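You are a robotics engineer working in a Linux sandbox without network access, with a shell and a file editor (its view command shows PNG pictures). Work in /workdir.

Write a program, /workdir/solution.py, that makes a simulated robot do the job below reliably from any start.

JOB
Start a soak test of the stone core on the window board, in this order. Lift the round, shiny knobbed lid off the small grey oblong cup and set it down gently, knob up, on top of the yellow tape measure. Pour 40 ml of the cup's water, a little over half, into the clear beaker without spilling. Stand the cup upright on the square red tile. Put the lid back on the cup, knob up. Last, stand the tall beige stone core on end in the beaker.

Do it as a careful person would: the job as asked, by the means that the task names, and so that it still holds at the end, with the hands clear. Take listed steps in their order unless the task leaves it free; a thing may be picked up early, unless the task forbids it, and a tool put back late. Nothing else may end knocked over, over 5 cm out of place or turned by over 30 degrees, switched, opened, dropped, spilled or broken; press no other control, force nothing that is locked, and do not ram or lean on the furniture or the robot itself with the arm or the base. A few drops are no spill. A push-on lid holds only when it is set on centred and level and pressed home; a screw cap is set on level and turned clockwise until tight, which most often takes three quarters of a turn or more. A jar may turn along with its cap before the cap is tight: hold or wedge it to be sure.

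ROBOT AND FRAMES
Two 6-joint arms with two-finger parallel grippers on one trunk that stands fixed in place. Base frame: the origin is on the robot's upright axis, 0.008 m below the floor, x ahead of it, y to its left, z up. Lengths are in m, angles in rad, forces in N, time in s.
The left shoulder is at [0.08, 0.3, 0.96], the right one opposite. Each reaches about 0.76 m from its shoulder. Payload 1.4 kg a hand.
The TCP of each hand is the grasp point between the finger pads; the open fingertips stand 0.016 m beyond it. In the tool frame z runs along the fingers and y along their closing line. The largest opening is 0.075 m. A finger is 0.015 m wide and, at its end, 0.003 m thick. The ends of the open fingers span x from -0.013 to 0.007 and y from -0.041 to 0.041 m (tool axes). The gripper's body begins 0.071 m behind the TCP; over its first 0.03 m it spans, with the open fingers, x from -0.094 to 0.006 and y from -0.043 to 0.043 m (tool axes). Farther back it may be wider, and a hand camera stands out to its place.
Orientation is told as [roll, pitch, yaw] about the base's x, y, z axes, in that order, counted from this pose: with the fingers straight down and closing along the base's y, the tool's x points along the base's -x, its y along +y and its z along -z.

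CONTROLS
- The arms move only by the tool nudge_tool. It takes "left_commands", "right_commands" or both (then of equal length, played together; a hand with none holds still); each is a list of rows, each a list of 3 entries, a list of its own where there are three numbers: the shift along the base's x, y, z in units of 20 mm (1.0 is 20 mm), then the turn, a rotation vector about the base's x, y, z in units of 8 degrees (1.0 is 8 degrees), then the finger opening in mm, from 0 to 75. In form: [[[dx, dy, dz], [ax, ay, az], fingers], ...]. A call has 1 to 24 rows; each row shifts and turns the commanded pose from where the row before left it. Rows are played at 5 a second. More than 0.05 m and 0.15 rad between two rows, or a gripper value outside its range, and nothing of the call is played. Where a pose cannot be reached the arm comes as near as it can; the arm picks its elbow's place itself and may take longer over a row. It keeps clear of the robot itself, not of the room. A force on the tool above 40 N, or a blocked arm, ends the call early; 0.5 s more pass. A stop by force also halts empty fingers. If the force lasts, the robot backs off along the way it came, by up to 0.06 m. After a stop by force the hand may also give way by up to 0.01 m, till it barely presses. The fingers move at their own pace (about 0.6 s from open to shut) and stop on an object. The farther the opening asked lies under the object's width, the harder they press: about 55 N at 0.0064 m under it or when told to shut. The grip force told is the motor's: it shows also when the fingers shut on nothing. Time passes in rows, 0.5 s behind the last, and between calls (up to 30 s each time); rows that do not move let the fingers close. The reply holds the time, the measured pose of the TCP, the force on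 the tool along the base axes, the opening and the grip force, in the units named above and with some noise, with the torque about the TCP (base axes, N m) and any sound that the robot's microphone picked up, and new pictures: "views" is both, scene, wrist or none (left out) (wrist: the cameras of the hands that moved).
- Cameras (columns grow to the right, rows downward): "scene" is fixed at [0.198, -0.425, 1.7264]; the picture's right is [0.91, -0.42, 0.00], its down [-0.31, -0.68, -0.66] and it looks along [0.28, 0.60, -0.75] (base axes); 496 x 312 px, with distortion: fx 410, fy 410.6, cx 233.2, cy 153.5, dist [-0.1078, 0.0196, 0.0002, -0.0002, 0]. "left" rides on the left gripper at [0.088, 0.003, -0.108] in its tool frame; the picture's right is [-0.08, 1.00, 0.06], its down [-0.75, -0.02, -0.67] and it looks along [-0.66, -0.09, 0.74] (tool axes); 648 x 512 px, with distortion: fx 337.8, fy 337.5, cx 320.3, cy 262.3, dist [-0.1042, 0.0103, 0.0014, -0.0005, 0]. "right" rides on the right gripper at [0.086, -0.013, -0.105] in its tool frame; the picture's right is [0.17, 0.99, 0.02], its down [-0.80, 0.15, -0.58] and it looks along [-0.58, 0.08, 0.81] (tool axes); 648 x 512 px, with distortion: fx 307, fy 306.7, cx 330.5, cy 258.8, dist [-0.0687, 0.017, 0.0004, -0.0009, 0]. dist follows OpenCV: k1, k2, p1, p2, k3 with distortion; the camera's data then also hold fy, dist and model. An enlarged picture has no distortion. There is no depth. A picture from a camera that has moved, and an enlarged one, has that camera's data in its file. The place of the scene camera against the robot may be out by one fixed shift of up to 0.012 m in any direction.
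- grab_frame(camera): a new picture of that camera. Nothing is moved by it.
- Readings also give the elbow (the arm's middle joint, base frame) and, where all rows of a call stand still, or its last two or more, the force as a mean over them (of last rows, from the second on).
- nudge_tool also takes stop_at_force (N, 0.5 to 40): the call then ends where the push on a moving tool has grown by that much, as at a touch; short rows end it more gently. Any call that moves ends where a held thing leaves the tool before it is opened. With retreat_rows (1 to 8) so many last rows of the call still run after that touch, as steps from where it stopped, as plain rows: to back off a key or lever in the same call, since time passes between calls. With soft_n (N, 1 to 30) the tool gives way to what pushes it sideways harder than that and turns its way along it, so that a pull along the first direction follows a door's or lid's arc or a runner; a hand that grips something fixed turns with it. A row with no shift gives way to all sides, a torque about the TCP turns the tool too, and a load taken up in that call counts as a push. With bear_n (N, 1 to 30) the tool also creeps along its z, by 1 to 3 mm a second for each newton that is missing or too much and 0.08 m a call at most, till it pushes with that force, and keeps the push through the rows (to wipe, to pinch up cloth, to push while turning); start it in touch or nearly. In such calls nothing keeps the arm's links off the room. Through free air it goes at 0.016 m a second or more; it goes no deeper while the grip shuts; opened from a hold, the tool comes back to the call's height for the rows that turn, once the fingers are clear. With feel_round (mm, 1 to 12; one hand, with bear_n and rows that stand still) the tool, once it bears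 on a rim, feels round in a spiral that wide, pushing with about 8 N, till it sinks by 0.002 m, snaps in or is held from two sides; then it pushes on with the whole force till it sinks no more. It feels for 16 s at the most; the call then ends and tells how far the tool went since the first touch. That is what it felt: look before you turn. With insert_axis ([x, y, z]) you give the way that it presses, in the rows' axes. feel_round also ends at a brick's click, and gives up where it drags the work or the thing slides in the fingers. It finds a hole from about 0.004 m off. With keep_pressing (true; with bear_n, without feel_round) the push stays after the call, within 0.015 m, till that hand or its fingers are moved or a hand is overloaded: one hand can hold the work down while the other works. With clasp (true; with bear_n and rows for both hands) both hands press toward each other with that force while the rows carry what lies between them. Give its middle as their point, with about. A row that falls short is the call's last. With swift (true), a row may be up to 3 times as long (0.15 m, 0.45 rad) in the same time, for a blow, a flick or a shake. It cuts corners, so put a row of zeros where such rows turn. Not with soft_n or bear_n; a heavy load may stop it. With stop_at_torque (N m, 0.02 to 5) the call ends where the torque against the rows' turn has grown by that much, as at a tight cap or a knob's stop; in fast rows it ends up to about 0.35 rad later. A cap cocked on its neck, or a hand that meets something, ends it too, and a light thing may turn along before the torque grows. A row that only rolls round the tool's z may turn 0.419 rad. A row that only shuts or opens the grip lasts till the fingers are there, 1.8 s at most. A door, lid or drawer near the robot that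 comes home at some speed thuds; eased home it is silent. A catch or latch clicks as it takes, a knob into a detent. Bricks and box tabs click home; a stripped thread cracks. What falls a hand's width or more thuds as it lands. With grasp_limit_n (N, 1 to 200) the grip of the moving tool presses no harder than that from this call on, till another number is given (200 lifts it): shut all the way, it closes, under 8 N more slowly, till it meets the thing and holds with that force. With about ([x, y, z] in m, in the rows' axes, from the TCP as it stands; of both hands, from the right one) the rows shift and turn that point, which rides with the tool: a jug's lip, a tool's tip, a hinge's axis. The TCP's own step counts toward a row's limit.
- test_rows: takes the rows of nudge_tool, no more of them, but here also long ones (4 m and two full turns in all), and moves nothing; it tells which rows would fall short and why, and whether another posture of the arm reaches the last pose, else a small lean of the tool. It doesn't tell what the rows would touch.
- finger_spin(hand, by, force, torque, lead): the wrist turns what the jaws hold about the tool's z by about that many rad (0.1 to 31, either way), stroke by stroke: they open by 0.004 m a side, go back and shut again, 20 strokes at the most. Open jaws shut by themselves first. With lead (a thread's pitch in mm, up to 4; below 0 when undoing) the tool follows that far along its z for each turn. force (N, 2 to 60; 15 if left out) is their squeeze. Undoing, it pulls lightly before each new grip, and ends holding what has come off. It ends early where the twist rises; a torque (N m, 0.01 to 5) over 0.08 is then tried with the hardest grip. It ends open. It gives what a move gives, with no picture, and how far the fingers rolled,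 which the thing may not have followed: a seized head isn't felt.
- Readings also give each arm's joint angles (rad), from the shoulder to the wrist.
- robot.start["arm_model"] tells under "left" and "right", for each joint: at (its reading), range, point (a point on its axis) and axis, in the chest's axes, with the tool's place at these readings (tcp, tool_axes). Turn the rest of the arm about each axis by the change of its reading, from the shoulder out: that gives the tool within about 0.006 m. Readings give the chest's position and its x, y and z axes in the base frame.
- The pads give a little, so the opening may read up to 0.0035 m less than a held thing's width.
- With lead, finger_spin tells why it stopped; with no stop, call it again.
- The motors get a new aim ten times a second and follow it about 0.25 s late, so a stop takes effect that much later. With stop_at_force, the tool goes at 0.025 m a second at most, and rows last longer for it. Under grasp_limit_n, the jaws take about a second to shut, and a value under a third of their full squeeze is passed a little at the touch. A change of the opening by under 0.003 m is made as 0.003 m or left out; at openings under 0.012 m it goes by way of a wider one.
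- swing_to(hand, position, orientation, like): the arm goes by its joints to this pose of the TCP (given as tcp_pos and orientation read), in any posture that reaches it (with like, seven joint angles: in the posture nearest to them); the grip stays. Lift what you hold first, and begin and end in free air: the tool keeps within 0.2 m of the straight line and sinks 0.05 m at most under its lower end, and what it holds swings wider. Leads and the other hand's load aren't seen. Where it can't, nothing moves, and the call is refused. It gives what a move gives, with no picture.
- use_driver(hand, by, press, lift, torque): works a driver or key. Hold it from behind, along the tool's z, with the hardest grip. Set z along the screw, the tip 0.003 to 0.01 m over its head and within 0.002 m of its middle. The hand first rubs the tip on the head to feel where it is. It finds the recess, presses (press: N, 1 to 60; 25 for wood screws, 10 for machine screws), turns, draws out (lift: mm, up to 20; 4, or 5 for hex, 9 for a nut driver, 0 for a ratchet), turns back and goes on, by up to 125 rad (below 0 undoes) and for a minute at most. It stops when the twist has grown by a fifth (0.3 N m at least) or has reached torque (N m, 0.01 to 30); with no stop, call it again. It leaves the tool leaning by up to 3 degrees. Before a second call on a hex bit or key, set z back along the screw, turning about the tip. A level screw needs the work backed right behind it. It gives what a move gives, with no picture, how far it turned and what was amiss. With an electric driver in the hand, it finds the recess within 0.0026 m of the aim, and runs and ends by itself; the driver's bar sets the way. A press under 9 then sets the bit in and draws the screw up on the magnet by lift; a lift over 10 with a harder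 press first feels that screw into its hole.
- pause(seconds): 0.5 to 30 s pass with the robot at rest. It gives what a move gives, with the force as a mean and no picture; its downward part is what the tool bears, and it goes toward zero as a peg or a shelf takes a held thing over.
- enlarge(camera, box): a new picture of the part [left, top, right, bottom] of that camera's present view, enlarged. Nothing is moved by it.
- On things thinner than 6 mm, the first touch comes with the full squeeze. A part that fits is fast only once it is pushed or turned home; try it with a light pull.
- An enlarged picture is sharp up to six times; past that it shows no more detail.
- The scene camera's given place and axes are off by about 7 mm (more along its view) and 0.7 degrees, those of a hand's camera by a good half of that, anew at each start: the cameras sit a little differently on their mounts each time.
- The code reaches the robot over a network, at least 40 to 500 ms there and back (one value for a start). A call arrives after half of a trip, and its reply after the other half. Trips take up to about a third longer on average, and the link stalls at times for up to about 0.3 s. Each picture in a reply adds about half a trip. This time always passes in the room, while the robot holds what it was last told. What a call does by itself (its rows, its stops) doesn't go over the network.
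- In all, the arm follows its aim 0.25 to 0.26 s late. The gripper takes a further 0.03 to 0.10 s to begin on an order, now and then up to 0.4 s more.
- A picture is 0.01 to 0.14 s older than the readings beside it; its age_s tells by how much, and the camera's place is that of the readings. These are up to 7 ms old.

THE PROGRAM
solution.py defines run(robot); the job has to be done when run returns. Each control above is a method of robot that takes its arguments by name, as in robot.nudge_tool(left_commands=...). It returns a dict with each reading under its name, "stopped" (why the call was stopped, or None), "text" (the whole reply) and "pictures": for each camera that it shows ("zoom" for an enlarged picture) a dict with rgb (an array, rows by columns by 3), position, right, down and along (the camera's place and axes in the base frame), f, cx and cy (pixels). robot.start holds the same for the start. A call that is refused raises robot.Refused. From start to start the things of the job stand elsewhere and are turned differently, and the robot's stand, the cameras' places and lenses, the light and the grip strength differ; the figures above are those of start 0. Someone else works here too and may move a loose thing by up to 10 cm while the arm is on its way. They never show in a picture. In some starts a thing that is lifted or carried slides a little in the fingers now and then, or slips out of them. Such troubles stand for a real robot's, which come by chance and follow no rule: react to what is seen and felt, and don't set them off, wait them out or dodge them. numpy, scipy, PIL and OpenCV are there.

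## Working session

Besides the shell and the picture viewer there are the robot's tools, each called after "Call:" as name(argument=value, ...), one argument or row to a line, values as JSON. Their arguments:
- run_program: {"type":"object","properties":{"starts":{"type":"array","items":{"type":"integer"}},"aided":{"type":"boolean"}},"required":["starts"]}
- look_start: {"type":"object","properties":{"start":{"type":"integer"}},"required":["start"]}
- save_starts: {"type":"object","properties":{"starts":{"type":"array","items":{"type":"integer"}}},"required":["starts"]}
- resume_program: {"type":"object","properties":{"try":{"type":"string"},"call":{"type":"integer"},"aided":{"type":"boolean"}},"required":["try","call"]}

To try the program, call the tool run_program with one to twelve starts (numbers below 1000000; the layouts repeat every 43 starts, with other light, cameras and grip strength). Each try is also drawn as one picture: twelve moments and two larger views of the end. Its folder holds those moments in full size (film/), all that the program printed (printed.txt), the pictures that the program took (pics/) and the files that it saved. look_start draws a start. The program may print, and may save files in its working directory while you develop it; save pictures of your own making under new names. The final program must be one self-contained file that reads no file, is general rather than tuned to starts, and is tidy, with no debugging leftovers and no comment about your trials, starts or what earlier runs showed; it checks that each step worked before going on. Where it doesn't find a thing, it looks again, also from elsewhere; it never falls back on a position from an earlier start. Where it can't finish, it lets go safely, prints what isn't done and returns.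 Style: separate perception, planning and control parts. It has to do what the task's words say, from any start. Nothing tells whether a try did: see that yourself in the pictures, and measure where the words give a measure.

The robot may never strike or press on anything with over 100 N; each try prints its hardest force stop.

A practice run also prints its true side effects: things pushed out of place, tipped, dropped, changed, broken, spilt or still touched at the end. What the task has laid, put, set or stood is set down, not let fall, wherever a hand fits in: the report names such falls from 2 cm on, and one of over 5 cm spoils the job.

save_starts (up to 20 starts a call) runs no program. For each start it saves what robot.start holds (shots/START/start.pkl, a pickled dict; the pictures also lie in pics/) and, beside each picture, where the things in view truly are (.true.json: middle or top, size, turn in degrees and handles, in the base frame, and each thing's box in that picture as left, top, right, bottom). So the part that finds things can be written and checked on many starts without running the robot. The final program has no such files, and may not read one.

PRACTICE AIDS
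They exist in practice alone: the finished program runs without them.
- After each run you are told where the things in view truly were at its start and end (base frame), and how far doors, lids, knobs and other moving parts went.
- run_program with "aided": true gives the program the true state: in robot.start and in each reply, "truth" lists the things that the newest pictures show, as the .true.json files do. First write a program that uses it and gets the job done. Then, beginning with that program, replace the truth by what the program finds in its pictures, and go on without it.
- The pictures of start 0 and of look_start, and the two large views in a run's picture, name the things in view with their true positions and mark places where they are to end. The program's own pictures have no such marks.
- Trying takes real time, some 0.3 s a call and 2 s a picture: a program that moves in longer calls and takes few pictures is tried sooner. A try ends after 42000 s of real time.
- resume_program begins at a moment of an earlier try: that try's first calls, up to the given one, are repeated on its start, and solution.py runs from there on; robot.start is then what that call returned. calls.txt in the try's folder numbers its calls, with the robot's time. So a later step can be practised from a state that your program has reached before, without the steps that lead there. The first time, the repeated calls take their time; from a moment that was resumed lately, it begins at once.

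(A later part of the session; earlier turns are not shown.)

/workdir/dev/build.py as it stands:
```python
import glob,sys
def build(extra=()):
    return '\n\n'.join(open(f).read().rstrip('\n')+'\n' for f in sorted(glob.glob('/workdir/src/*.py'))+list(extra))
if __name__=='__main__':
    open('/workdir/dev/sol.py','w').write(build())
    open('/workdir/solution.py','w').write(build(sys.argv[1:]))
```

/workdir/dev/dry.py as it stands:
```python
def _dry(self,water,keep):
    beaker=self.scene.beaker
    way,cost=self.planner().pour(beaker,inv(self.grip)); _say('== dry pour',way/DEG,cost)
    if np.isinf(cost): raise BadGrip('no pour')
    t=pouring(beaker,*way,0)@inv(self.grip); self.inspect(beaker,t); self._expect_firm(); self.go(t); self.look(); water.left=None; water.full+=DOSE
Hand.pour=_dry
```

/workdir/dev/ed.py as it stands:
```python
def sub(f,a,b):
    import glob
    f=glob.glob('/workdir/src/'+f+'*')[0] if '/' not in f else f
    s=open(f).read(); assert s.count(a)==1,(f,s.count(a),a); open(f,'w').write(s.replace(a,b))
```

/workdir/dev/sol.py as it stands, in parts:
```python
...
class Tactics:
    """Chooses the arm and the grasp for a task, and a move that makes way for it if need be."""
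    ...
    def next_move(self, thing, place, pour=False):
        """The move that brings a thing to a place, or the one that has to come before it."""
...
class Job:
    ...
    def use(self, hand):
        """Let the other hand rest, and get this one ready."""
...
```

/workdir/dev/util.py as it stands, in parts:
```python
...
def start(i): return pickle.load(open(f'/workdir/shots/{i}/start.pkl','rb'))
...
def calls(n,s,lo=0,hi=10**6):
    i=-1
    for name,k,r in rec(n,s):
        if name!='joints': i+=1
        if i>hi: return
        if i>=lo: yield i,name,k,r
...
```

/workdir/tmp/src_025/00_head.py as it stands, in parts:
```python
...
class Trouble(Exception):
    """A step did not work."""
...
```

```bash
cd /workdir; cat src/20_robot.py
```

```text
# ======================================================================================
# Model of the robot
# ======================================================================================

JOINTS = [0, 1, 3, 4, 5, 6]
FINGERS_DOWN = np.diag([-1.0, 1.0, -1.0])
WIDE_OPEN = 0.075

# One finger in the tool frame, with y counted outward from its pad.
FINGER = np.array([
    [0.007, 0, 0.016], [0.007, 0.004, 0.016], [-0.008, 0, 0.016], [-0.008, 0.004, 0.016],
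    [0.007, 0, -0.071], [0.007, 0.025, -0.071], [0.007, 0.025, -0.053],
    [-0.088, 0, -0.071], [-0.088, 0.025, -0.071]])
PALM = box((-0.094, 0.006), (-0.047, 0.047), (-0.102, -0.071))
MOTOR = box((-0.074, -0.014), (-0.03, 0.03), (-0.16, -0.1))
CAMERA = box((-0.014, 0, 0.014), (-0.014, 0.014), (-0.03, -0.015, 0))
ARM_RADIUS = 0.04
# The outer end of the swivel's motor, from the swivel: x along its axis, y along the wrist's.
KNUCKLE = box([-0.1], (-0.03, 0.03), (-0.035, 0.035))
DECK = box((-0.3, 0.16), (-0.45, 0.45), (0, 0.9))
# The room that the left arm takes up at rest.
AT_REST = np.r_[box((-0.06, 0.04), (0.2, 0.3), (0.9, 1.35)),
                box((0.15, 0.3), (0.39, 0.53), (0.9, 1.35))]
# The edges of a finger that the hand's camera sees, as chains of points.
FINGER_EDGES = [[[0.0061, 0.0009, 0.0147], [0.0056, 0.0029, 0.015], [0.0061, 0.0075, -0.0128],
                 [0.0066, 0.0237, -0.0531]],
                [[-0.0171, 0.0002, 0.0029], [-0.0511, 0.0025, -0.0347]]]


def aimed(pitch, heading, roll=0.0):
    """Tool rotations: the fingers swung up from straight down toward a heading, and rolled."""
    return about(2, heading) @ about(1, -np.asarray(pitch)) @ FINGERS_DOWN @ about(2, roll)


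def both_fingers(points, opening):
    """Points of one finger, on each of the two fingers."""
    return [(np.asarray(points) + [0, opening / 2, 0]) * [1, side, 1] for side in (1, -1)]


@lru_cache(16)
def hand_solids(opening):
    """The hand's parts in the tool frame."""
    return [Solid(part) for part in both_fingers(FINGER, opening) + [PALM, MOTOR]]


@dataclass
class Posture:
    """What an arm's motors tell at one moment, its load (kg), and the way each joint last went."""
    tool: np.ndarray
    joints: np.ndarray
    opening: float = WIDE_OPEN
    load: float = 0.0
    way: np.ndarray = field(default_factory=lambda: np.zeros(6))


class Linkage:
    """The kinematics of one arm. Joint angles are counted alike for both arms."""

    MASSES = np.array([1.4, 1.0, 0.85, 0.6])

    def __init__(self, start, side):
        model = start["arm_model"][side]
        mirror = -1 if side == "left" else 1
        ranges = np.array(model["range"])[JOINTS].T - [0, 0, 0, 0, np.pi / 2, 0]
        self.limits = np.sort(ranges * [mirror, 1, 1, 1, mirror, mirror], axis=0)
        foot, shoulder, elbow, wrist, swivel, roll = np.array(model["point"])[JOINTS]
        axes, tcp = np.array(model["tool_axes"]), np.array(model["tcp"])
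        self.base = np.r_[foot[:2], shoulder[2]] + start["chest position"]
        self.tilt = np.eye(3)
        self.offset = norm((shoulder - foot)[:2])
        self.upper, self.fore = norm(elbow - shoulder), norm(wrist - elbow)
        self.straight = model["at"][3] - np.arccos(
            (elbow - shoulder) @ (wrist - elbow) / self.upper / self.fore)
        self.neck = norm(np.cross(swivel - wrist, model["axis"][5]))
        self.swivel = np.array([axes[0] @ (roll - tcp), 0, axes[2] @ (swivel - tcp)])

    def forward(self, joints):
        """The tool's pose, the places of shoulder, elbow, wrist and swivel, the joints' axes."""
        q = np.moveaxis(joints, -1, 0)
        yaw = self.tilt @ about(2, q[0])
        neck = yaw @ about(1, q[1] + q[2] + q[3])
        tool = neck @ about(0, q[4]) @ about(2, q[5])
        shoulder = self.base + self.offset * yaw[..., 0]
        elbow = shoulder + self.upper * (yaw @ about(1, q[1]))[..., 2]
        wrist = elbow + self.fore * (yaw @ about(1, q[1] + q[2] - self.straight))[..., 2]
        swivel = wrist + self.neck * neck[..., 2]
        axes = [yaw[..., 2], yaw[..., 1], yaw[..., 1], yaw[..., 1], neck[..., 0], tool[..., 2]]
        return (pose(swivel - tool @ self.swivel, tool),
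                np.stack([shoulder, elbow, wrist, swivel], -2), np.stack(axes, -2))

    def inverse(self, tool):
        """Joint angles for tool poses, and the angle left to the nearest limit or full stretch."""
        swivel = (apply(tool, self.swivel) - self.base) @ self.tilt
        yaw = bearing(swivel)
        local = about(2, -yaw) @ self.tilt.T @ tool[..., :3, :3]
        neck = np.arctan2(local[..., 0, 2], local[..., 2, 2]) % (2 * np.pi)
        out = norm(swivel[..., :2], axis=-1) - self.offset - self.neck * np.sin(neck)
        up = swivel[..., 2] - self.neck * np.cos(neck)
        cosine = (out**2 + up**2 - self.upper**2 - self.fore**2) / (2 * self.upper * self.fore)
        bend = np.arccos(np.clip(cosine, -1, 1))
        shoulder = np.arctan2(out, up) - np.arctan2(
            self.fore * np.sin(bend), self.upper + self.fore * np.cos(bend))
        elbow = bend + self.straight
        joints = np.stack([yaw, shoulder, elbow, neck - shoulder - elbow,
                           -np.arcsin(np.clip(local[..., 1, 2], -1, 1)),
                           np.arctan2(local[..., 1, 0], local[..., 1, 1])], -1)
        spare = np.minimum(joints - self.limits[0], self.limits[1] - joints)
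        spare[..., 4] -= 0.2
        return joints, np.minimum(spare.min(-1), (bend - 0.3) / 2 - np.maximum(cosine - 1, 0))

    def torques(self, joints, load, masses=MASSES):
        """The torque of gravity on each joint, from the links' masses and a load (kg)."""
        tool, places, axes = self.forward(joints)
        shoulder, elbow, wrist, swivel = np.moveaxis(places, -2, 0)
        centres = np.stack([(shoulder + elbow) / 2, (elbow + wrist) / 2, swivel,
                            apply(tool, PALM.mean(0)), tool[..., :3, 3]], -2)
        pivots = np.array([0, 0, 1, 2, 3, 3])
        borne = 9.81 * np.r_[masses, load] * (np.arange(5) >= pivots[:, None])
        levers = borne @ centres - borne.sum(1)[:, None] * places[..., pivots, :]
        return (np.cross(levers, -UP) * axes).sum(-1)


class ArmErrors:
    """How an arm and its camera truly stand against their readings.

    The values: six joint offsets, a shift and a tilt of the arm's base, and the step that
    corrects the camera's place in the tool frame.
    """

    OFFSETS, SHIFT, TILT, MOUNT = slice(0, 6), slice(6, 9), slice(9, 11), slice(11, 17)
    SPREAD = np.array([0.01] * 3 + [0.05] * 3 + [0.008] * 3 + [0.003, 0.02]
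                      + [0.0005] * 3 + [0.005] * 3)
    DRIFT = np.array([0.0004] * 3 + [0.001] * 3 + [0] * 11)
    # The gears' give (rad for each N m), and their play toward gravity and against the last move.
    GIVE = np.array([0, 0.00065, 0.0012, 0.0046, 0.0046, 0.0046])
    PLAY = np.array([0, 0, 0, 0, 0.0028, 0])
    BACKLASH = np.array([0.0024, 0, 0, 0, 0.0006, 0.0006])

    def __init__(self, linkage):
        self.nominal = linkage
        self.values, self.covariance = np.zeros(len(self.SPREAD)), np.diag(self.SPREAD**2)

    @property
    def linkage(self):
        """The arm's kinematics, from where its base truly stands."""
        linkage = copy(self.nominal)
        linkage.base = linkage.base + self.values[self.SHIFT]
        linkage.tilt = turn([*self.values[self.TILT], 0])
        linkage.limits = np.clip(linkage.limits + self.values[self.OFFSETS], *linkage.limits)
        return linkage

    def offsets(self, joints, load, way):
        """The true joint angles less their readings."""
        torques = self.nominal.torques(joints, load)
        return (self.values[self.OFFSETS] + self.GIVE * torques
                + self.PLAY * np.tanh(torques / 0.05) - self.BACKLASH * way)

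    def true_tool(self, posture):
        """Where the tool truly is."""
        offsets = self.offsets(posture.joints, posture.load, posture.way)
        return self.linkage.forward(posture.joints + offsets)[0]

    def correct(self, camera, posture):
        """The true poses of the hand's camera and of the tool."""
        tool, mount = self.true_tool(posture), inv(posture.tool) @ camera
        return tool @ nudged(np.eye(4), self.values[self.MOUNT]) @ mount, tool
```

```bash
cd /workdir; cat > tmp/oor.py <<'E'
import sys,glob,re; sys.path.insert(0,'/workdir/dev')
from util import *
np.set_printoptions(precision=3,suppress=True,linewidth=200)
for d in sorted(glob.glob('runs/02[0-9]_start*')):
    try: p=open(d+'/printed.txt').read(20000)
    except: continue
    if 'out of reach' not in p: continue
    n,s=map(int,re.findall(r'\d+',d))
    for i,name,k,r in calls(n,s):
        if 'out of reach' in r.get('text',''):
            side='left' if 'left_commands' in k else 'right'
            print(d,i,side,len(k[side+'_commands']),[l for l in r['text'].split('\n') if 'reach' in l],r[side+'_joint angles'],r[side+'_tcp_pos'])
E
OMP_NUM_THREADS=1 python3 tmp/oor.py | cut -c1-700; OMP_NUM_THREADS=1 python3 - <<'E'
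import pickle,glob
s=pickle.load(open(glob.glob('/workdir/shots/*/start.pkl')[0],'rb'))
print(s['arm_model']['right']['range'])
E
```

```text
runs/020_start21 2 right 6 ['right hand out of reach, approached as far as the arm can: row 2 (row 2: joint 4 at its end (1 is at the shoulder); short by 0.007 m and 0.0 rad)'] [-0.644, 0.003, 0.0, 1.6, 1.529, 1.567, -0.637] [0.2319, -0.4613, 1.0352]
runs/020_start21 5 right 6 ['right hand out of reach, approached as far as the arm can: row 2 (row 2: joint 4 at its end (1 is at the shoulder); short by 0.009 m and 0.0 rad)'] [-0.656, -0.019, 0.0, 1.625, 1.531, 1.567, -0.648] [0.2247, -0.4599, 1.0348]
runs/020_start21 8 right 6 ['right hand out of reach, approached as far as the arm can: row 2 (row 2: joint 4 at its end (1 is at the shoulder); short by 0.008 m and 0.0 rad)'] [-0.668, -0.045, 0.0, 1.655, 1.531, 1.567, -0.66] [0.2173, -0.4577, 1.0341]
runs/020_start21 11 right 6 ['right hand out of reach, approached as far as the arm can: row 2 (row 2: joint 4 at its end (1 is at the shoulder); short by 0.009 m and 0.0 rad)'] [-0.682, -0.063, 0.0, 1.674, 1.531, 1.567, -0.672] [0.2109, -0.4573, 1.0333]
runs/020_start21 14 right 6 ['right hand out of reach, approached as far as the arm can: row 2 (row 2: joint 4 at its end (1 is at the shoulder); short by 0.009 m and 0.0 rad)'] [-0.696, -0.089, 0.0, 1.702, 1.531, 1.567, -0.682] [0.2032, -0.4552, 1.0323]
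runs/020_start21 17 right 6 ['right hand out of reach, approached as far as the arm can: row 2 (row 2: joint 4 at its end (1 is at the shoulder); short by 0.009 m and 0.0 rad)'] [-0.712, -0.11, 0.0, 1.726, 1.529, 1.569, -0.707] [0.1962, -0.4548, 1.0312]
runs/020_start21 20 right 6 ['right hand out of reach, approached as far as the arm can: row 2 (row 2: joint 4 at its end (1 is at the shoulder); short by 0.009 m and 0.0 rad)'] [-0.723, -0.127, 0.0, 1.751, 1.529, 1.576, -0.714] [0.1892, -0.4537, 1.0293]
runs/020_start21 23 right 6 ['right hand out of reach, approached as far as the arm can: row 2 (row 2: joint 4 at its end (1 is at the shoulder); short by 0.008 m and 0.0 rad)'] [-0.738, -0.157, 0.0, 1.78, 1.531, 1.583, -0.731] [0.18, -0.4517, 1.0284]
runs/026_start172 51 right 12 ['right hand out of reach, approached as far as the arm can: row 10 (row 10: joint 4 at its end (1 is at the shoulder); short by 0.006 m and 0.07 rad)'] [0.401, 0.663, 0.0, 0.855, 1.525, 1.045, -1.096] [0.4338, -0.0877, 1.0019]
runs/029_start215 51 right 12 ['right hand out of reach, approached as far as the arm can: row 10 (row 10: joint 4 at its end (1 is at the shoulder); short by 0.006 m and 0.07 rad)'] [0.401, 0.675, 0.0, 0.838, 1.529, 1.042, -1.101] [0.4362, -0.0858, 1.0018]
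[[-2.58309, 3.01942], [-1.53589, 2.05949], [0.0, 0.0], [0.03491, 3.05433], [-1.53589, 1.53589], [0.03491, 3.10669], [-2.05949, 2.05949]]
```

```bash
cd /workdir; sed -n '/^\[157 /,/^\[169 /p' runs/029_start200/trace.txt | cut -c1-220; grep -l "move right cup to tile" runs/02[0-35-9]*/trace.txt runs/01[6-9]*/trace.txt; cat tmp/an.py
```

```text
[157 228s]    mv l 6 at [ 522  239 1069] err [ 0.3 -0.1  1.5] [ 0.1 -0.2 -0.3] open 54.7
[158 228s]      align False [0. 0. 0.] [0. 0. 0.]
[158 228s]    look H:core 66/97 [ 1.6 -0.   1.4][ 0.  -0.4 -0. ]
[158 228s]      vs truth core [ 2 -4 -1] tilt 0.2/1
[159 231s]    mv l 7 at [ 522  239 1012] err [ 0.2 -0.2  0.1] [ 0.1 -0.3 -0.3] open 54.7
[160 231s]      align True [0.4 0.1 1.5] [-0.1 -0.1  0.1]
[160 231s]    look H:core 66/95 [ 1.6 -0.   1.5][ 0.7 -0.5  0.1] +beak 33/91 [ 1.2 -1.1 -0.2]
[160 231s]      vs truth beak [ 2 -3 -2] core [ 2 -3  0] tilt 0.3/1
[161 232s]    mv l 1 at [ 522  239 1012] err [-0.6 -1.  -2.3] [0.3 0.4 0.1] open 54.7
[162 233s]    mv l 1 at [ 522  239 1012] err [-0.7 -1.9 -0.8] [ 0.   0.2 -0.5] open 54.7
[163 234s]    mv l 1 at [ 522  239 1012] err [0.9 0.9 0.1] [-0.  -0.1  0.5] open 54.7
[164 235s]    mv l 5 at [ 522  239 1001] err [2.1 0.9 7.9] [-0.1 -1.4  0.5] open 54.7
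[164 235s] >> left let_go cpu 30
[165 237s]    mv l 4 at [ 522  239 1001] err [3.1 0.1 9.6] [-0.2 -1.5  0.8] open 54.7
[166 237s]    mv l 1 at [ 522  239 1001] err [ 3.4 -0.4  8.8] [-0.2 -1.6  0.7] open 69.7
[167 240s]    mv l 8 at [ 462  273 1013] err [ 2.  -0.3  1. ] [-0.1 -0.2  0.1] open 69.7
[167 240s] >> left inspect core cpu 30
[168 242s]    mv l 7 at [ 463  286 1023] err [ 0.5 -1.5  0.4] [0.  0.1 0.1] open 69.7
[169 242s]    look +lid 68/67 [-0.4  0.1  0.5] .cup 22/95 [1.2 0.8 0.3] .tape 22/42 [-7.3  1.5 -0.1] +core 100/87 [ 2.1 -0.2  0.5] +beak 74/74 [ 2.1 -1.1  0.4] .tile 23/97 [ 0.4 -0.1 -0. ]
import sys,glob,re,numpy as np
for f in sorted(glob.glob(f'runs/{int(sys.argv[1]):03d}_*/trace.txt')):
    L=open(f).read().split('\n'); big=[]; step=''
    for l in L:
        if '>>' in l: step=' '.join(l.split()[3:6]).replace(' cpu','')
        m=re.search(r'mv . \d+ at .* err \[([^]]*)\] \[([^]]*)\]',l)
        if m:
            e=np.linalg.norm([float(x) for x in m[1].split()])
            if e>9.5: big.append(f'{l.split()[0][1:]}:{e:.0f}({step})')
    print(f[5:-10],'moves:',*[''.join(w[:2] for w in l.split()[4:6])+'>'+l.split(' to ')[1][:3] for l in L if '== move' in l],'| big',*big[:5],'|',*[l[:90] for l in L if 'TRUE MOVE' in l][:3],*re.findall(r'\?\w+ \d+/\d+',' '.join(L))[:4])
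```

```bash
cd /workdir; cp -r src tmp/src_029; cat dev/ed.py; python3 - <<'E'
import sys; sys.path.insert(0,'dev')
from ed import sub
sub('90','''                move = Tactics(self.scene, self.hands).next_move(thing, place, pour)
                if move.place is place and pour''','''                move = self.plan(thing, place, pour)
                if move.place is place and pour''')
sub('90','''    def measure_water(self, least=0.0):
        """The water in the cup, as this''','''    def plan(self, thing, place, pour):
        """The next move; it is planned anew if its hand first has to get its bearings."""
        move = Tactics(self.scene, self.hands).next_move(thing, place, pour)
        if move.arm.scene is None:
            self.use(move.arm)
            return self.plan(thing, place, pour)
        return move

    def measure_water(self, least=0.0):
        """The water in the cup, as this''')
sub('75','''raise Trouble("the water in the cup doesn't show")''','''raise Trouble("the water in the cup doesn't show, or there is too little of it")''')
E
cat src/00_head.py src/25_things.py src/30_views.py
```

```text
def sub(f,a,b):
    import glob
    f=glob.glob('/workdir/src/'+f+'*')[0] if '/' not in f else f
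    s=open(f).read(); assert s.count(a)==1,(f,s.count(a),a); open(f,'w').write(s.replace(a,b))
"""Start a soak test: lid aside, 40 ml into the beaker, cup on the tile, lid back, core in.

The parts, in order: geometry, models of the robot and the things, perception, planning,
control, and the job itself. Lengths are in m, angles in rad, poses are 4 x 4 matrices.
"""
from contextlib import contextmanager, suppress
from copy import copy
from dataclasses import dataclass, field, replace
from functools import cached_property, lru_cache, partial
from itertools import combinations, product, zip_longest

import cv2
import numpy as np
from numpy.linalg import inv, norm
from scipy.optimize import brentq
from scipy.signal import find_peaks
from scipy.spatial import ConvexHull
from scipy.spatial.transform import Rotation

DEG = np.pi / 180
ML = 1e-6
DOSE = 40 * ML
UP = np.array([0.0, 0.0, 1.0])


class Trouble(Exception):
    """A step did not work."""


class BadGrip(Trouble):
    """A hand can't do its task with the grip that it has."""


class NoPlan(Trouble):
    """As things seem to stand, no hand can do a task."""


class NoOutlook(Trouble):
    """A hand can't go where its camera would show a thing."""
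# ======================================================================================
# Models of the things
# ======================================================================================

def ring(height, half_length, half_width=None, radius=None, count=40):
    """A level circle, or a level oblong with round corners."""
    half_width, radius = half_width or half_length, radius or half_length
    angles = (np.arange(count) + 0.5) * 2 * np.pi / count
    outward = np.c_[np.cos(angles), np.sin(angles)]
    corners = np.sign(outward) * [half_length - radius, half_width - radius]
    return np.c_[corners + radius * outward / np.cos(np.pi / count), np.full(count, height)]


def edge_points(edges, spacing):
    """Points, tangents and shades along groups of straight edges, each (begins, ends, shade).

    The shade is 1 if an edge is lighter on its right, -1 if on its left, 0 if that isn't known.
    """
    begins, ends = (np.vstack([group[k] for group in edges]) for k in (0, 1))
    shades = np.concatenate([np.full(len(group[0]), group[2]) for group in edges])
    lengths = norm(ends - begins, axis=1)
    run = np.cumsum(lengths)
    places = np.arange(spacing / 2, lengths.sum(), spacing)
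    edge = np.searchsorted(run, places)
    tangents = (ends - begins)[edge] / lengths[edge, None]
    return ends[edge] - (run[edge] - places)[:, None] * tangents, tangents, shades[edge]


class Shape:
    """A thing's form, with the origin in the middle of its foot and x along its length.

    Each convex part is a stack of rings (mm). Lines are rings that show from above besides the
    parts' contours, each with its shade: 1 if it is lighter outside. Marks are the rings that
    the thing is first spotted by. The bulk is the room that it takes, if more than its parts.
    """

    def __init__(self, parts, lines, marks, bulk=None, size=1.0):
        self.parts, self.lines, self.marks, self.bulk, self.size = parts, lines, marks, bulk, size
        self.meshes = [self.rings(part) for part in parts]
        self.hulls = [self.rings(part, 12).reshape(-1, 3) for part in bulk or parts]
        self.corners = np.vstack(self.hulls)
        self.skin = skin(self.corners, 0.03)
        self.height = self.corners[:, 2].max()
        self.round = len(marks[0]) == 2

    def rings(self, rows, count=40):
        return np.array([ring(*np.multiply(row, self.size / 1000), count=count) for row in rows])

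    def scaled(self, size):
        return Shape(self.parts, self.lines, self.marks, self.bulk, size)

    def outline(self, eye):
        """Points, tangents and shades of the edges that show from the eye."""
        edges = [(*pair, 0) for mesh in self.meshes for pair in self._contour(mesh, eye)]
        edges += [(line, np.roll(line, -1, 0), shade)
                  for line, shade in zip(self.rings(self.lines), self.lines.values())
                  if eye[2] > line[0, 2]]
        return edge_points(edges, 0.0025)

    @staticmethod
    def _contour(mesh, eye):
        beside = np.roll(mesh, -1, 1)
        normals = np.cross((beside - mesh)[1:], np.diff(mesh, axis=0))
        facing = (normals * (eye - mesh[1:])).sum(-1) > 0
        bands = np.vstack([eye[2] < mesh[0, :, 2], facing, eye[2] > mesh[-1, :, 2]])
        level, rising = bands[1:] != bands[:-1], facing != np.roll(facing, 1, 1)
        return (mesh[level], beside[level]), (mesh[:-1][rising], mesh[1:][rising])


LID = Shape([[(0.3, 33.7), (4, 34), (6.5, 28), (8.5, 6)], [(9, 4), (17, 4)],
             [(17.4, 5), (19.5, 9.4), (25, 9.4), (27, 6)]], {(4.2, 33.7): -1}, [(4, 34)])
KNOB = Shape(LID.parts[1:], {}, LID.marks)
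CUP = Shape([[(0, 39.3, 19.3, 5), (1.5, 42.7, 22.7, 8.3), (5, 44.2, 24.2, 9.8),
              (73.8, 50, 30, 11), (75, 49.2, 29.2, 10.2)]],
            {(74.7, 47.5, 27.5, 8.5): 1}, [(75, 48.7, 28.7, 10)])
BEAKER = Shape([[(0, 37.4), (89.5, 41)]],
               {(89.5, 37.5): 1, (89.5, 41): -1, (2.6, 35.1): -1}, [(89.5, 39.2), (2.6, 35.1)])
CORE = Shape([[(0, 27), (2.7, 27.7), (142.5, 27.7), (145, 25.2)]], {}, [(143, 27.3)])
TILE = Shape([[(0, 75, 75, 3), (17, 75, 75, 3), (19.5, 73, 73, 3)]], {}, [(18, 74.5, 74.5, 3)])
TAPE = Shape([[(21.2, 26, 17.1, 4.7), (25.6, 34.6, 25.7, 12.2), (34.3, 38, 29.1, 15.9),
               (39.3, 38, 29.1, 15.9), (48, 34.6, 25.7, 12.2), (52.5, 26, 17.1, 4.7)]],
             {(53.6, 13.7, 13.7, 1): 0}, [(53.6, 13.7, 13.7, 1), (42, 37.5, 28.7, 14)],
             [[(0, 30, 22, 6), (9, 39, 30, 15), (39.3, 38, 29.1, 15.9), (48, 34.6, 25.7, 12.2),
               (52, 26, 17.1, 4.7)]], 1.04)
SEARCHED = Shape([[(0, 80), (90, 80)]], {}, [(0, 80)])
BEAKER_FLOOR = 0.003


@dataclass(eq=False)
class Thing:
    """A thing of the job. While it is missing, its pose is where it was last seen.

    It counts as seen where its outline has the least support. Its mass is in kg. Its poor eyes
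    are the camera places from which it didn't show well.
    """
    name: str
    shape: Shape
    least: float
    mass: float = 0.0
    pose: np.ndarray = field(default_factory=pose)
    missing: bool = True
    poor_eyes: list = field(default_factory=list)

    @property
    def foot(self):
        return self.pose[:3, 3]

    @property
    def top(self):
        return apply(self.pose, self.shape.height * UP)

    @property
    def middle(self):
        return (self.foot + self.top) / 2

    @contextmanager
    def supposed(self, frame):
        """Let it stand elsewhere for a while, in thought."""
        self.pose, real = frame, self.pose
        try:
            yield
        finally:
            self.pose = real

    def solids(self, frame=None):
        """Its parts, where it stands or at another pose."""
        return [Solid(apply(self.pose if frame is None else frame, hull))
                for hull in self.shape.hulls]


class Hollow:
    """The inside of the cup, in the cup's frame."""

    FLOOR, RIM, SLOPE = 0.003, 0.075, 0.084

    def __init__(self):
        self.rim = self.waterline(self.RIM)
        self.mouth = Solid(np.r_[self.rim - 0.01 * UP, self.rim + 0.01 * UP])

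    def waterline(self, level):
        inward = (self.RIM - level) * self.SLOPE
        return ring(level, 0.0475 - inward, 0.0275 - inward, 0.0085 - inward / 5)

    def volume(self, level, up=UP):
        """The volume under a level, which is counted along the direction that is up."""
        rings = np.array([self.waterline(self.FLOOR), self.rim])
        begins, ends = np.r_[rings, rings], np.r_[rings[::-1], np.roll(rings, 1, 1)]
        first, second = begins @ up - level, ends @ up - level
        cut = first * second < 0
        shares = first[cut] / (first - second)[cut]
        wet = np.r_[rings[rings @ up < level], begins[cut] + shares[:, None] * (ends - begins)[cut]]
        return ConvexHull(wet, qhull_options="QJ").volume if len(wet) else 0.0

    def tilt_for(self, volume, side, head):
        """The tilt toward a side at which so much water stands that high over the lip."""
        def surplus(tilt):
            up = (about(1, tilt) @ about(2, -side))[2]
            return volume - self.volume((self.rim @ up).min() + head, up)

        return brentq(surplus, 25 * DEG, 88 * DEG, xtol=1e-4)

    def shows(self, eye, points):
        """Whether points in it show through its mouth."""
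        rise = np.maximum(eye[..., 2:], self.RIM + 1e-3) - points[..., 2:]
        crossings = points + (eye - points) * (self.RIM - points[..., 2:]) / rise
        return self.mouth.distance(crossings) < -0.002


HOLLOW = Hollow()
# ======================================================================================
# Perception: pictures, and fitting outlines to their edges
# ======================================================================================

class Lens:
    """A camera's projection."""

    def __init__(self, picture):
        self.focal = np.array([picture["f"], picture.get("fy", picture["f"])], float)
        self.centre = np.array([picture["cx"], picture["cy"]], float) - 0.5
        self.bend = [float(k) for k in picture.get("dist", np.zeros(4))[:4]]
        self.size = np.array(picture["rgb"].shape[1::-1])

    def _distort(self, flat):
        k1, k2, p1, p2 = self.bend
        x, y = flat[..., 0], flat[..., 1]
        r = x * x + y * y
        gain = 1 + r * (k1 + k2 * r)
        return np.stack([x * gain + 2 * p1 * x * y + p2 * (r + 2 * x * x),
                         y * gain + p1 * (r + 2 * y * y) + 2 * p2 * x * y], -1)

    def pixels(self, points):
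        """Pixels of points in the camera's frame; what lies behind falls outside the picture."""
        depth = np.maximum(points[..., 2], 0.5 * np.hypot(points[..., 0], points[..., 1]) + 1e-9)
        flat = self._distort(points[..., :2] / depth[..., None])
        return np.where((depth > points[..., 2])[..., None], -1e3, flat * self.focal + self.centre)

    def rays(self, pixels):
        """The lines of sight through pixels, in the camera's frame."""
        flat = seen = (pixels - self.centre) / self.focal
        for _ in range(10 if any(self.bend) else 0):
            flat = np.clip(flat + seen - self._distort(flat), -2, 2)
        return np.concatenate([flat, np.ones_like(flat[..., :1])], -1)

    def frames(self, pixels, border=3):
        """Whether pixels lie in the picture."""
        return ((pixels >= border) & (pixels < self.size - border)).all(-1)


def camera_pose(picture):
    """The camera's pose as a picture's data give it."""
    axes = np.column_stack([picture["right"], picture["down"], picture["along"]])
    return pose(picture["position"], Rotation.from_matrix(axes).as_matrix())


class View:
    """A picture from a hand's camera, with what is known of that hand."""

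    def __init__(self, picture, errors, posture):
        self.rgb = picture["rgb"]
        self.lens = Lens(picture)
        self.given = camera_pose(picture)
        self.errors, self.posture = errors, posture
        self.place()

    def place(self):
        """Work out the true poses of the camera and its tool from the errors known by now."""
        self.pose, self.tool = self.errors.correct(self.given, self.posture)

    def carried_to(self, tool):
        """The view, as if its tool had this pose."""
        view = copy(self)
        view.pose, view.tool = tool @ inv(self.tool) @ self.pose, tool
        return view

    @property
    def eye(self):
        return self.pose[:3, 3]

    def scale(self, point):
        """Pixels to the metre at a point."""
        return self.lens.focal[0] / norm(point - self.eye)

    @cached_property
    def tones(self):
        """The picture's smoothed logarithm, in which contrasts don't depend on the light."""
        return cv2.GaussianBlur(np.log(self.rgb.astype(np.float32) + 20), (0, 0), 0.7)

    def normals(self, points, tangents):
        """The directions in the picture that lie across edges, to their left."""
        along = self.project(points + 1e-4 * tangents) - self.project(points)
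        return along[..., ::-1] * [1, -1] / (norm(along, axis=-1, keepdims=True) + 1e-12)

    def project(self, points):
        return self.lens.pixels((points - self.eye) @ self.pose[:3, :3])

    def cast(self, rays, height):
        """Where lines of sight meet a level plane."""
        rays = rays @ self.pose[:3, :3].T
        return self.eye + rays * ((self.eye[2] - height) / np.maximum(-rays[..., 2:], 1e-3))

    def sees(self, points, screens=()):
        """Whether points show in the picture, hidden neither by the hand nor by the screens."""
        seen, into_tool = self.lens.frames(self.project(points)), inv(self.tool)
        for solid in screens:
            seen[seen] = ~solid.hides(self.eye, points[seen])
        for solid in hand_solids(round(self.posture.opening, 3)):
            seen[seen] = ~solid.hides(apply(into_tool, self.eye), apply(into_tool, points[seen]))
        return seen


def sample(image, pixels):
    """An image's values at a two-dimensional array of pixels."""
    return cv2.remap(image, pixels.astype(np.float32), None, cv2.INTER_LINEAR,
                     borderMode=cv2.BORDER_REPLICATE)


class EdgeProbe:
    """The picture's edges that lie across an expected outline, near each of its points."""

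    STEP = 0.5

    def __init__(self, view, outline, reach):
        points, tangents, shades = outline
        self.view, self.points = view, points
        self.pixels = view.project(points)
        self.normals = view.normals(points, tangents)
        along = self.normals[:, ::-1] * [1, -1]
        offsets = np.arange(-reach - 1, reach + 1.01, self.STEP)
        spots = self.pixels[:, None] + offsets[:, None] * self.normals[:, None]
        left, middle, right = (sample(view.tones, spots + shift * along[:, None])
                               for shift in (-1.5, 0, 1.5))
        change = np.gradient((left + middle + right) / 3, self.STEP, axis=1)
        across = norm(change, axis=2) * (change.sum(2) * shades[:, None] <= 0)
        askew = norm(right - left, axis=2) / 3
        before, here, after = across[:, :-2], across[:, 1:-1], across[:, 2:]
        peak = (here > before) & (here >= after)
        fine = 0.5 * (after - before) / np.maximum(2 * here - before - after, 1e-9)
        self.offsets = offsets[1:-1] + self.STEP * np.where(peak, fine, 0)
        self.weights = peak * here**2 / (here**2 + 0.03**2 + (3 * askew[:, 1:-1])**2)

    def nearest(self, expected, width):
        """For each point, the offset of the edges near the expected one, and their weight."""
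        weights = self.weights * np.exp(-0.5 * ((self.offsets - expected[:, None]) / width)**2)
        total = weights.sum(1)
        return (weights * self.offsets).sum(1) / (total + 1e-9), total

    def slopes(self, centre, freedoms):
        """How far each point moves across the outline (pixels) with each freedom."""
        moves = freedoms[:, None, :3] + np.cross(freedoms[:, None, 3:], self.points - centre)
        moved = self.view.project(self.points + 1e-3 * moves) - self.pixels
        return (moved * self.normals).sum(-1).T / 1e-3


@dataclass
class Fit:
    """A fitted pose, with three measures from 0 to 1.

    shown: the share of the outline in view. score: how clear and near the edges are along it.
    support: the share of it that has an edge, in the direction where that is least.
    """
    pose: np.ndarray
    shown: float = 0.0
    score: float = 0.0
    support: float = 0.0

    @property
    def merit(self):
        return self.score * self.support

    @classmethod
    def judged(cls, frame, shown, weights, normals):
        borne = normals[weights > 0.15]
        shares = np.linalg.solve(normals.T @ normals + 0.5 * np.eye(2), borne.T @ borne)
        support = np.linalg.eigvals(shares).real.min()
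        return cls(frame, shown, np.minimum(weights, 1).mean(), support)


def doubled(normals):
    """Directions as vectors of twice their angle, which are the same for both ways."""
    x, y = normals[..., 0], normals[..., 1]
    return np.stack([x * x - y * y, 2 * x * y], -1)


def grain(tones, blur):
    """The doubled direction across the edge at each pixel; nearly 1 long where it is clear."""
    tones = cv2.GaussianBlur(tones, (0, 0), blur)
    x, y = (cv2.Scharr(tones, -1, 1 - k, k, scale=blur / 32) for k in (0, 1))
    xx, yy, xy = (cv2.transform(a * b, np.ones((1, 3))) for a, b in ((x, x), (y, y), (x, y)))
    strength = xx + yy + 0.02**2
    return cv2.GaussianBlur(cv2.merge([(xx - yy) / strength, 2 * xy / strength]), (0, 0), blur)


class OutlineFitter:
    """Moves a frame until its outline lies on the edges in some views.

    outline(eye) gives points and tangents in the frame. Each row of freedoms is a step that the
    frame may take, as long as it is likely to be. Screens hide parts of it; None hides nothing.
    """

    def __init__(self, outline, views, freedoms, screens=()):
        self.outline, self.views, self.freedoms, self.screens = outline, views, freedoms, screens

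    def fit(self, frame):
        """The best pose as far from the given one as the freedoms let it be."""
        return max(self.refine(frame), self.refine(self._search(frame)), key=lambda fit: fit.score)

    def _sightings(self, frame):
        for view in self.views:
            points, tangents, shades = self.outline(apply(inv(frame), view.eye))
            points, tangents = apply(frame, points), tangents @ frame[:3, :3].T
            seen = (view.lens.frames(view.project(points)) if self.screens is None
                    else view.sees(points, self.screens))
            if seen.sum() >= 10:
                yield view, (points[seen], tangents[seen], shades[seen]), seen.mean()

    def _search(self, frame):
        """Try many poses, widely at first and then around the best."""
        random, best = np.random.default_rng(0), np.zeros(len(self.freedoms))
        reach = norm(self.freedoms[:, :3], axis=1).max()
        for spread in (1.0, 0.3):
            tries = best + spread * random.standard_normal((400, len(best)))
            moves = nudged(frame, tries @ self.freedoms) @ inv(frame)
            scores = -0.2 * (tries**2).sum(1)
            for view, (points, tangents, _), _ in self._sightings(frame):
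                points, tangents = points[::2], tangents[::2]
                blur = max(0.8, spread * reach * view.scale(frame[:3, 3]) / 7)
                pixels = np.clip(view.project(apply(moves, points)), 0, view.lens.size - 1)
                (left, top), (right, bottom) = np.int32([pixels.min((0, 1)), pixels.max((0, 1))])
                found = sample(grain(view.tones[top:bottom + 2, left:right + 2], blur),
                               pixels - [left, top])
                scores += (found * doubled(view.normals(points, tangents))).sum((1, 2))
            best = tries[scores.argmax()]
        return nudged(frame, best @ self.freedoms)

    def refine(self, frame):
        """Draw each point of the outline to the edges next to it, by least squares."""
        fit, taken = Fit(frame), np.zeros(len(self.freedoms))
        for widths in ((2.5, 2.5, 2, 2, 1.5), (1.5, 1.2, 1, 1, 1)):
            sightings = list(self._sightings(frame))
            if not sightings:
                return fit
            probes = [EdgeProbe(view, outline, 6) for view, outline, _ in sightings]
            slopes = [probe.slopes(frame[:3, 3], self.freedoms) for probe in probes]
            step = np.zeros(len(taken))
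            for width in widths:
                matrix, vector, found = np.eye(len(taken)), -taken, []
                for probe, slope in zip(probes, slopes):
                    offsets, weights = probe.nearest(slope @ step, width)
                    found.append(weights)
                    weights = weights / (weights + 0.3)
                    matrix = matrix + slope.T @ (slope * weights[:, None])
                    vector = vector + slope.T @ (offsets * weights)
                step = np.linalg.solve(matrix, vector)
            frame, taken = nudged(frame, step @ self.freedoms), taken + step
            fit = Fit.judged(frame, max(shown for _, _, shown in sightings), np.concatenate(found),
                             np.vstack([probe.normals for probe in probes]))
        return fit
```

```bash
cd /workdir; diff -r tmp/src_029 src; awk 'length>100' src/*; ls runs | tail -3
```

```text
diff -r tmp/src_029/75_hand.py src/75_hand.py
114c114
<             raise Trouble("the water in the cup doesn't show")
---
>             raise Trouble("the water in the cup doesn't show, or there is too little of it")
diff -r tmp/src_029/90_job.py src/90_job.py
119c119
<                 move = Tactics(self.scene, self.hands).next_move(thing, place, pour)
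---
>                 move = self.plan(thing, place, pour)
133a134,141
> 
>     def plan(self, thing, place, pour):
>         """The next move; it is planned anew if its hand first has to get its bearings."""
>         move = Tactics(self.scene, self.hands).next_move(thing, place, pour)
>         if move.arm.scene is None:
>             self.use(move.arm)
>             return self.plan(thing, place, pour)
>         return move
029_start216
029_start217
029_start218
```

```bash
cd /workdir; python3 dev/build.py dev/spy.py dev/dry.py
```

```text
(no output)
```

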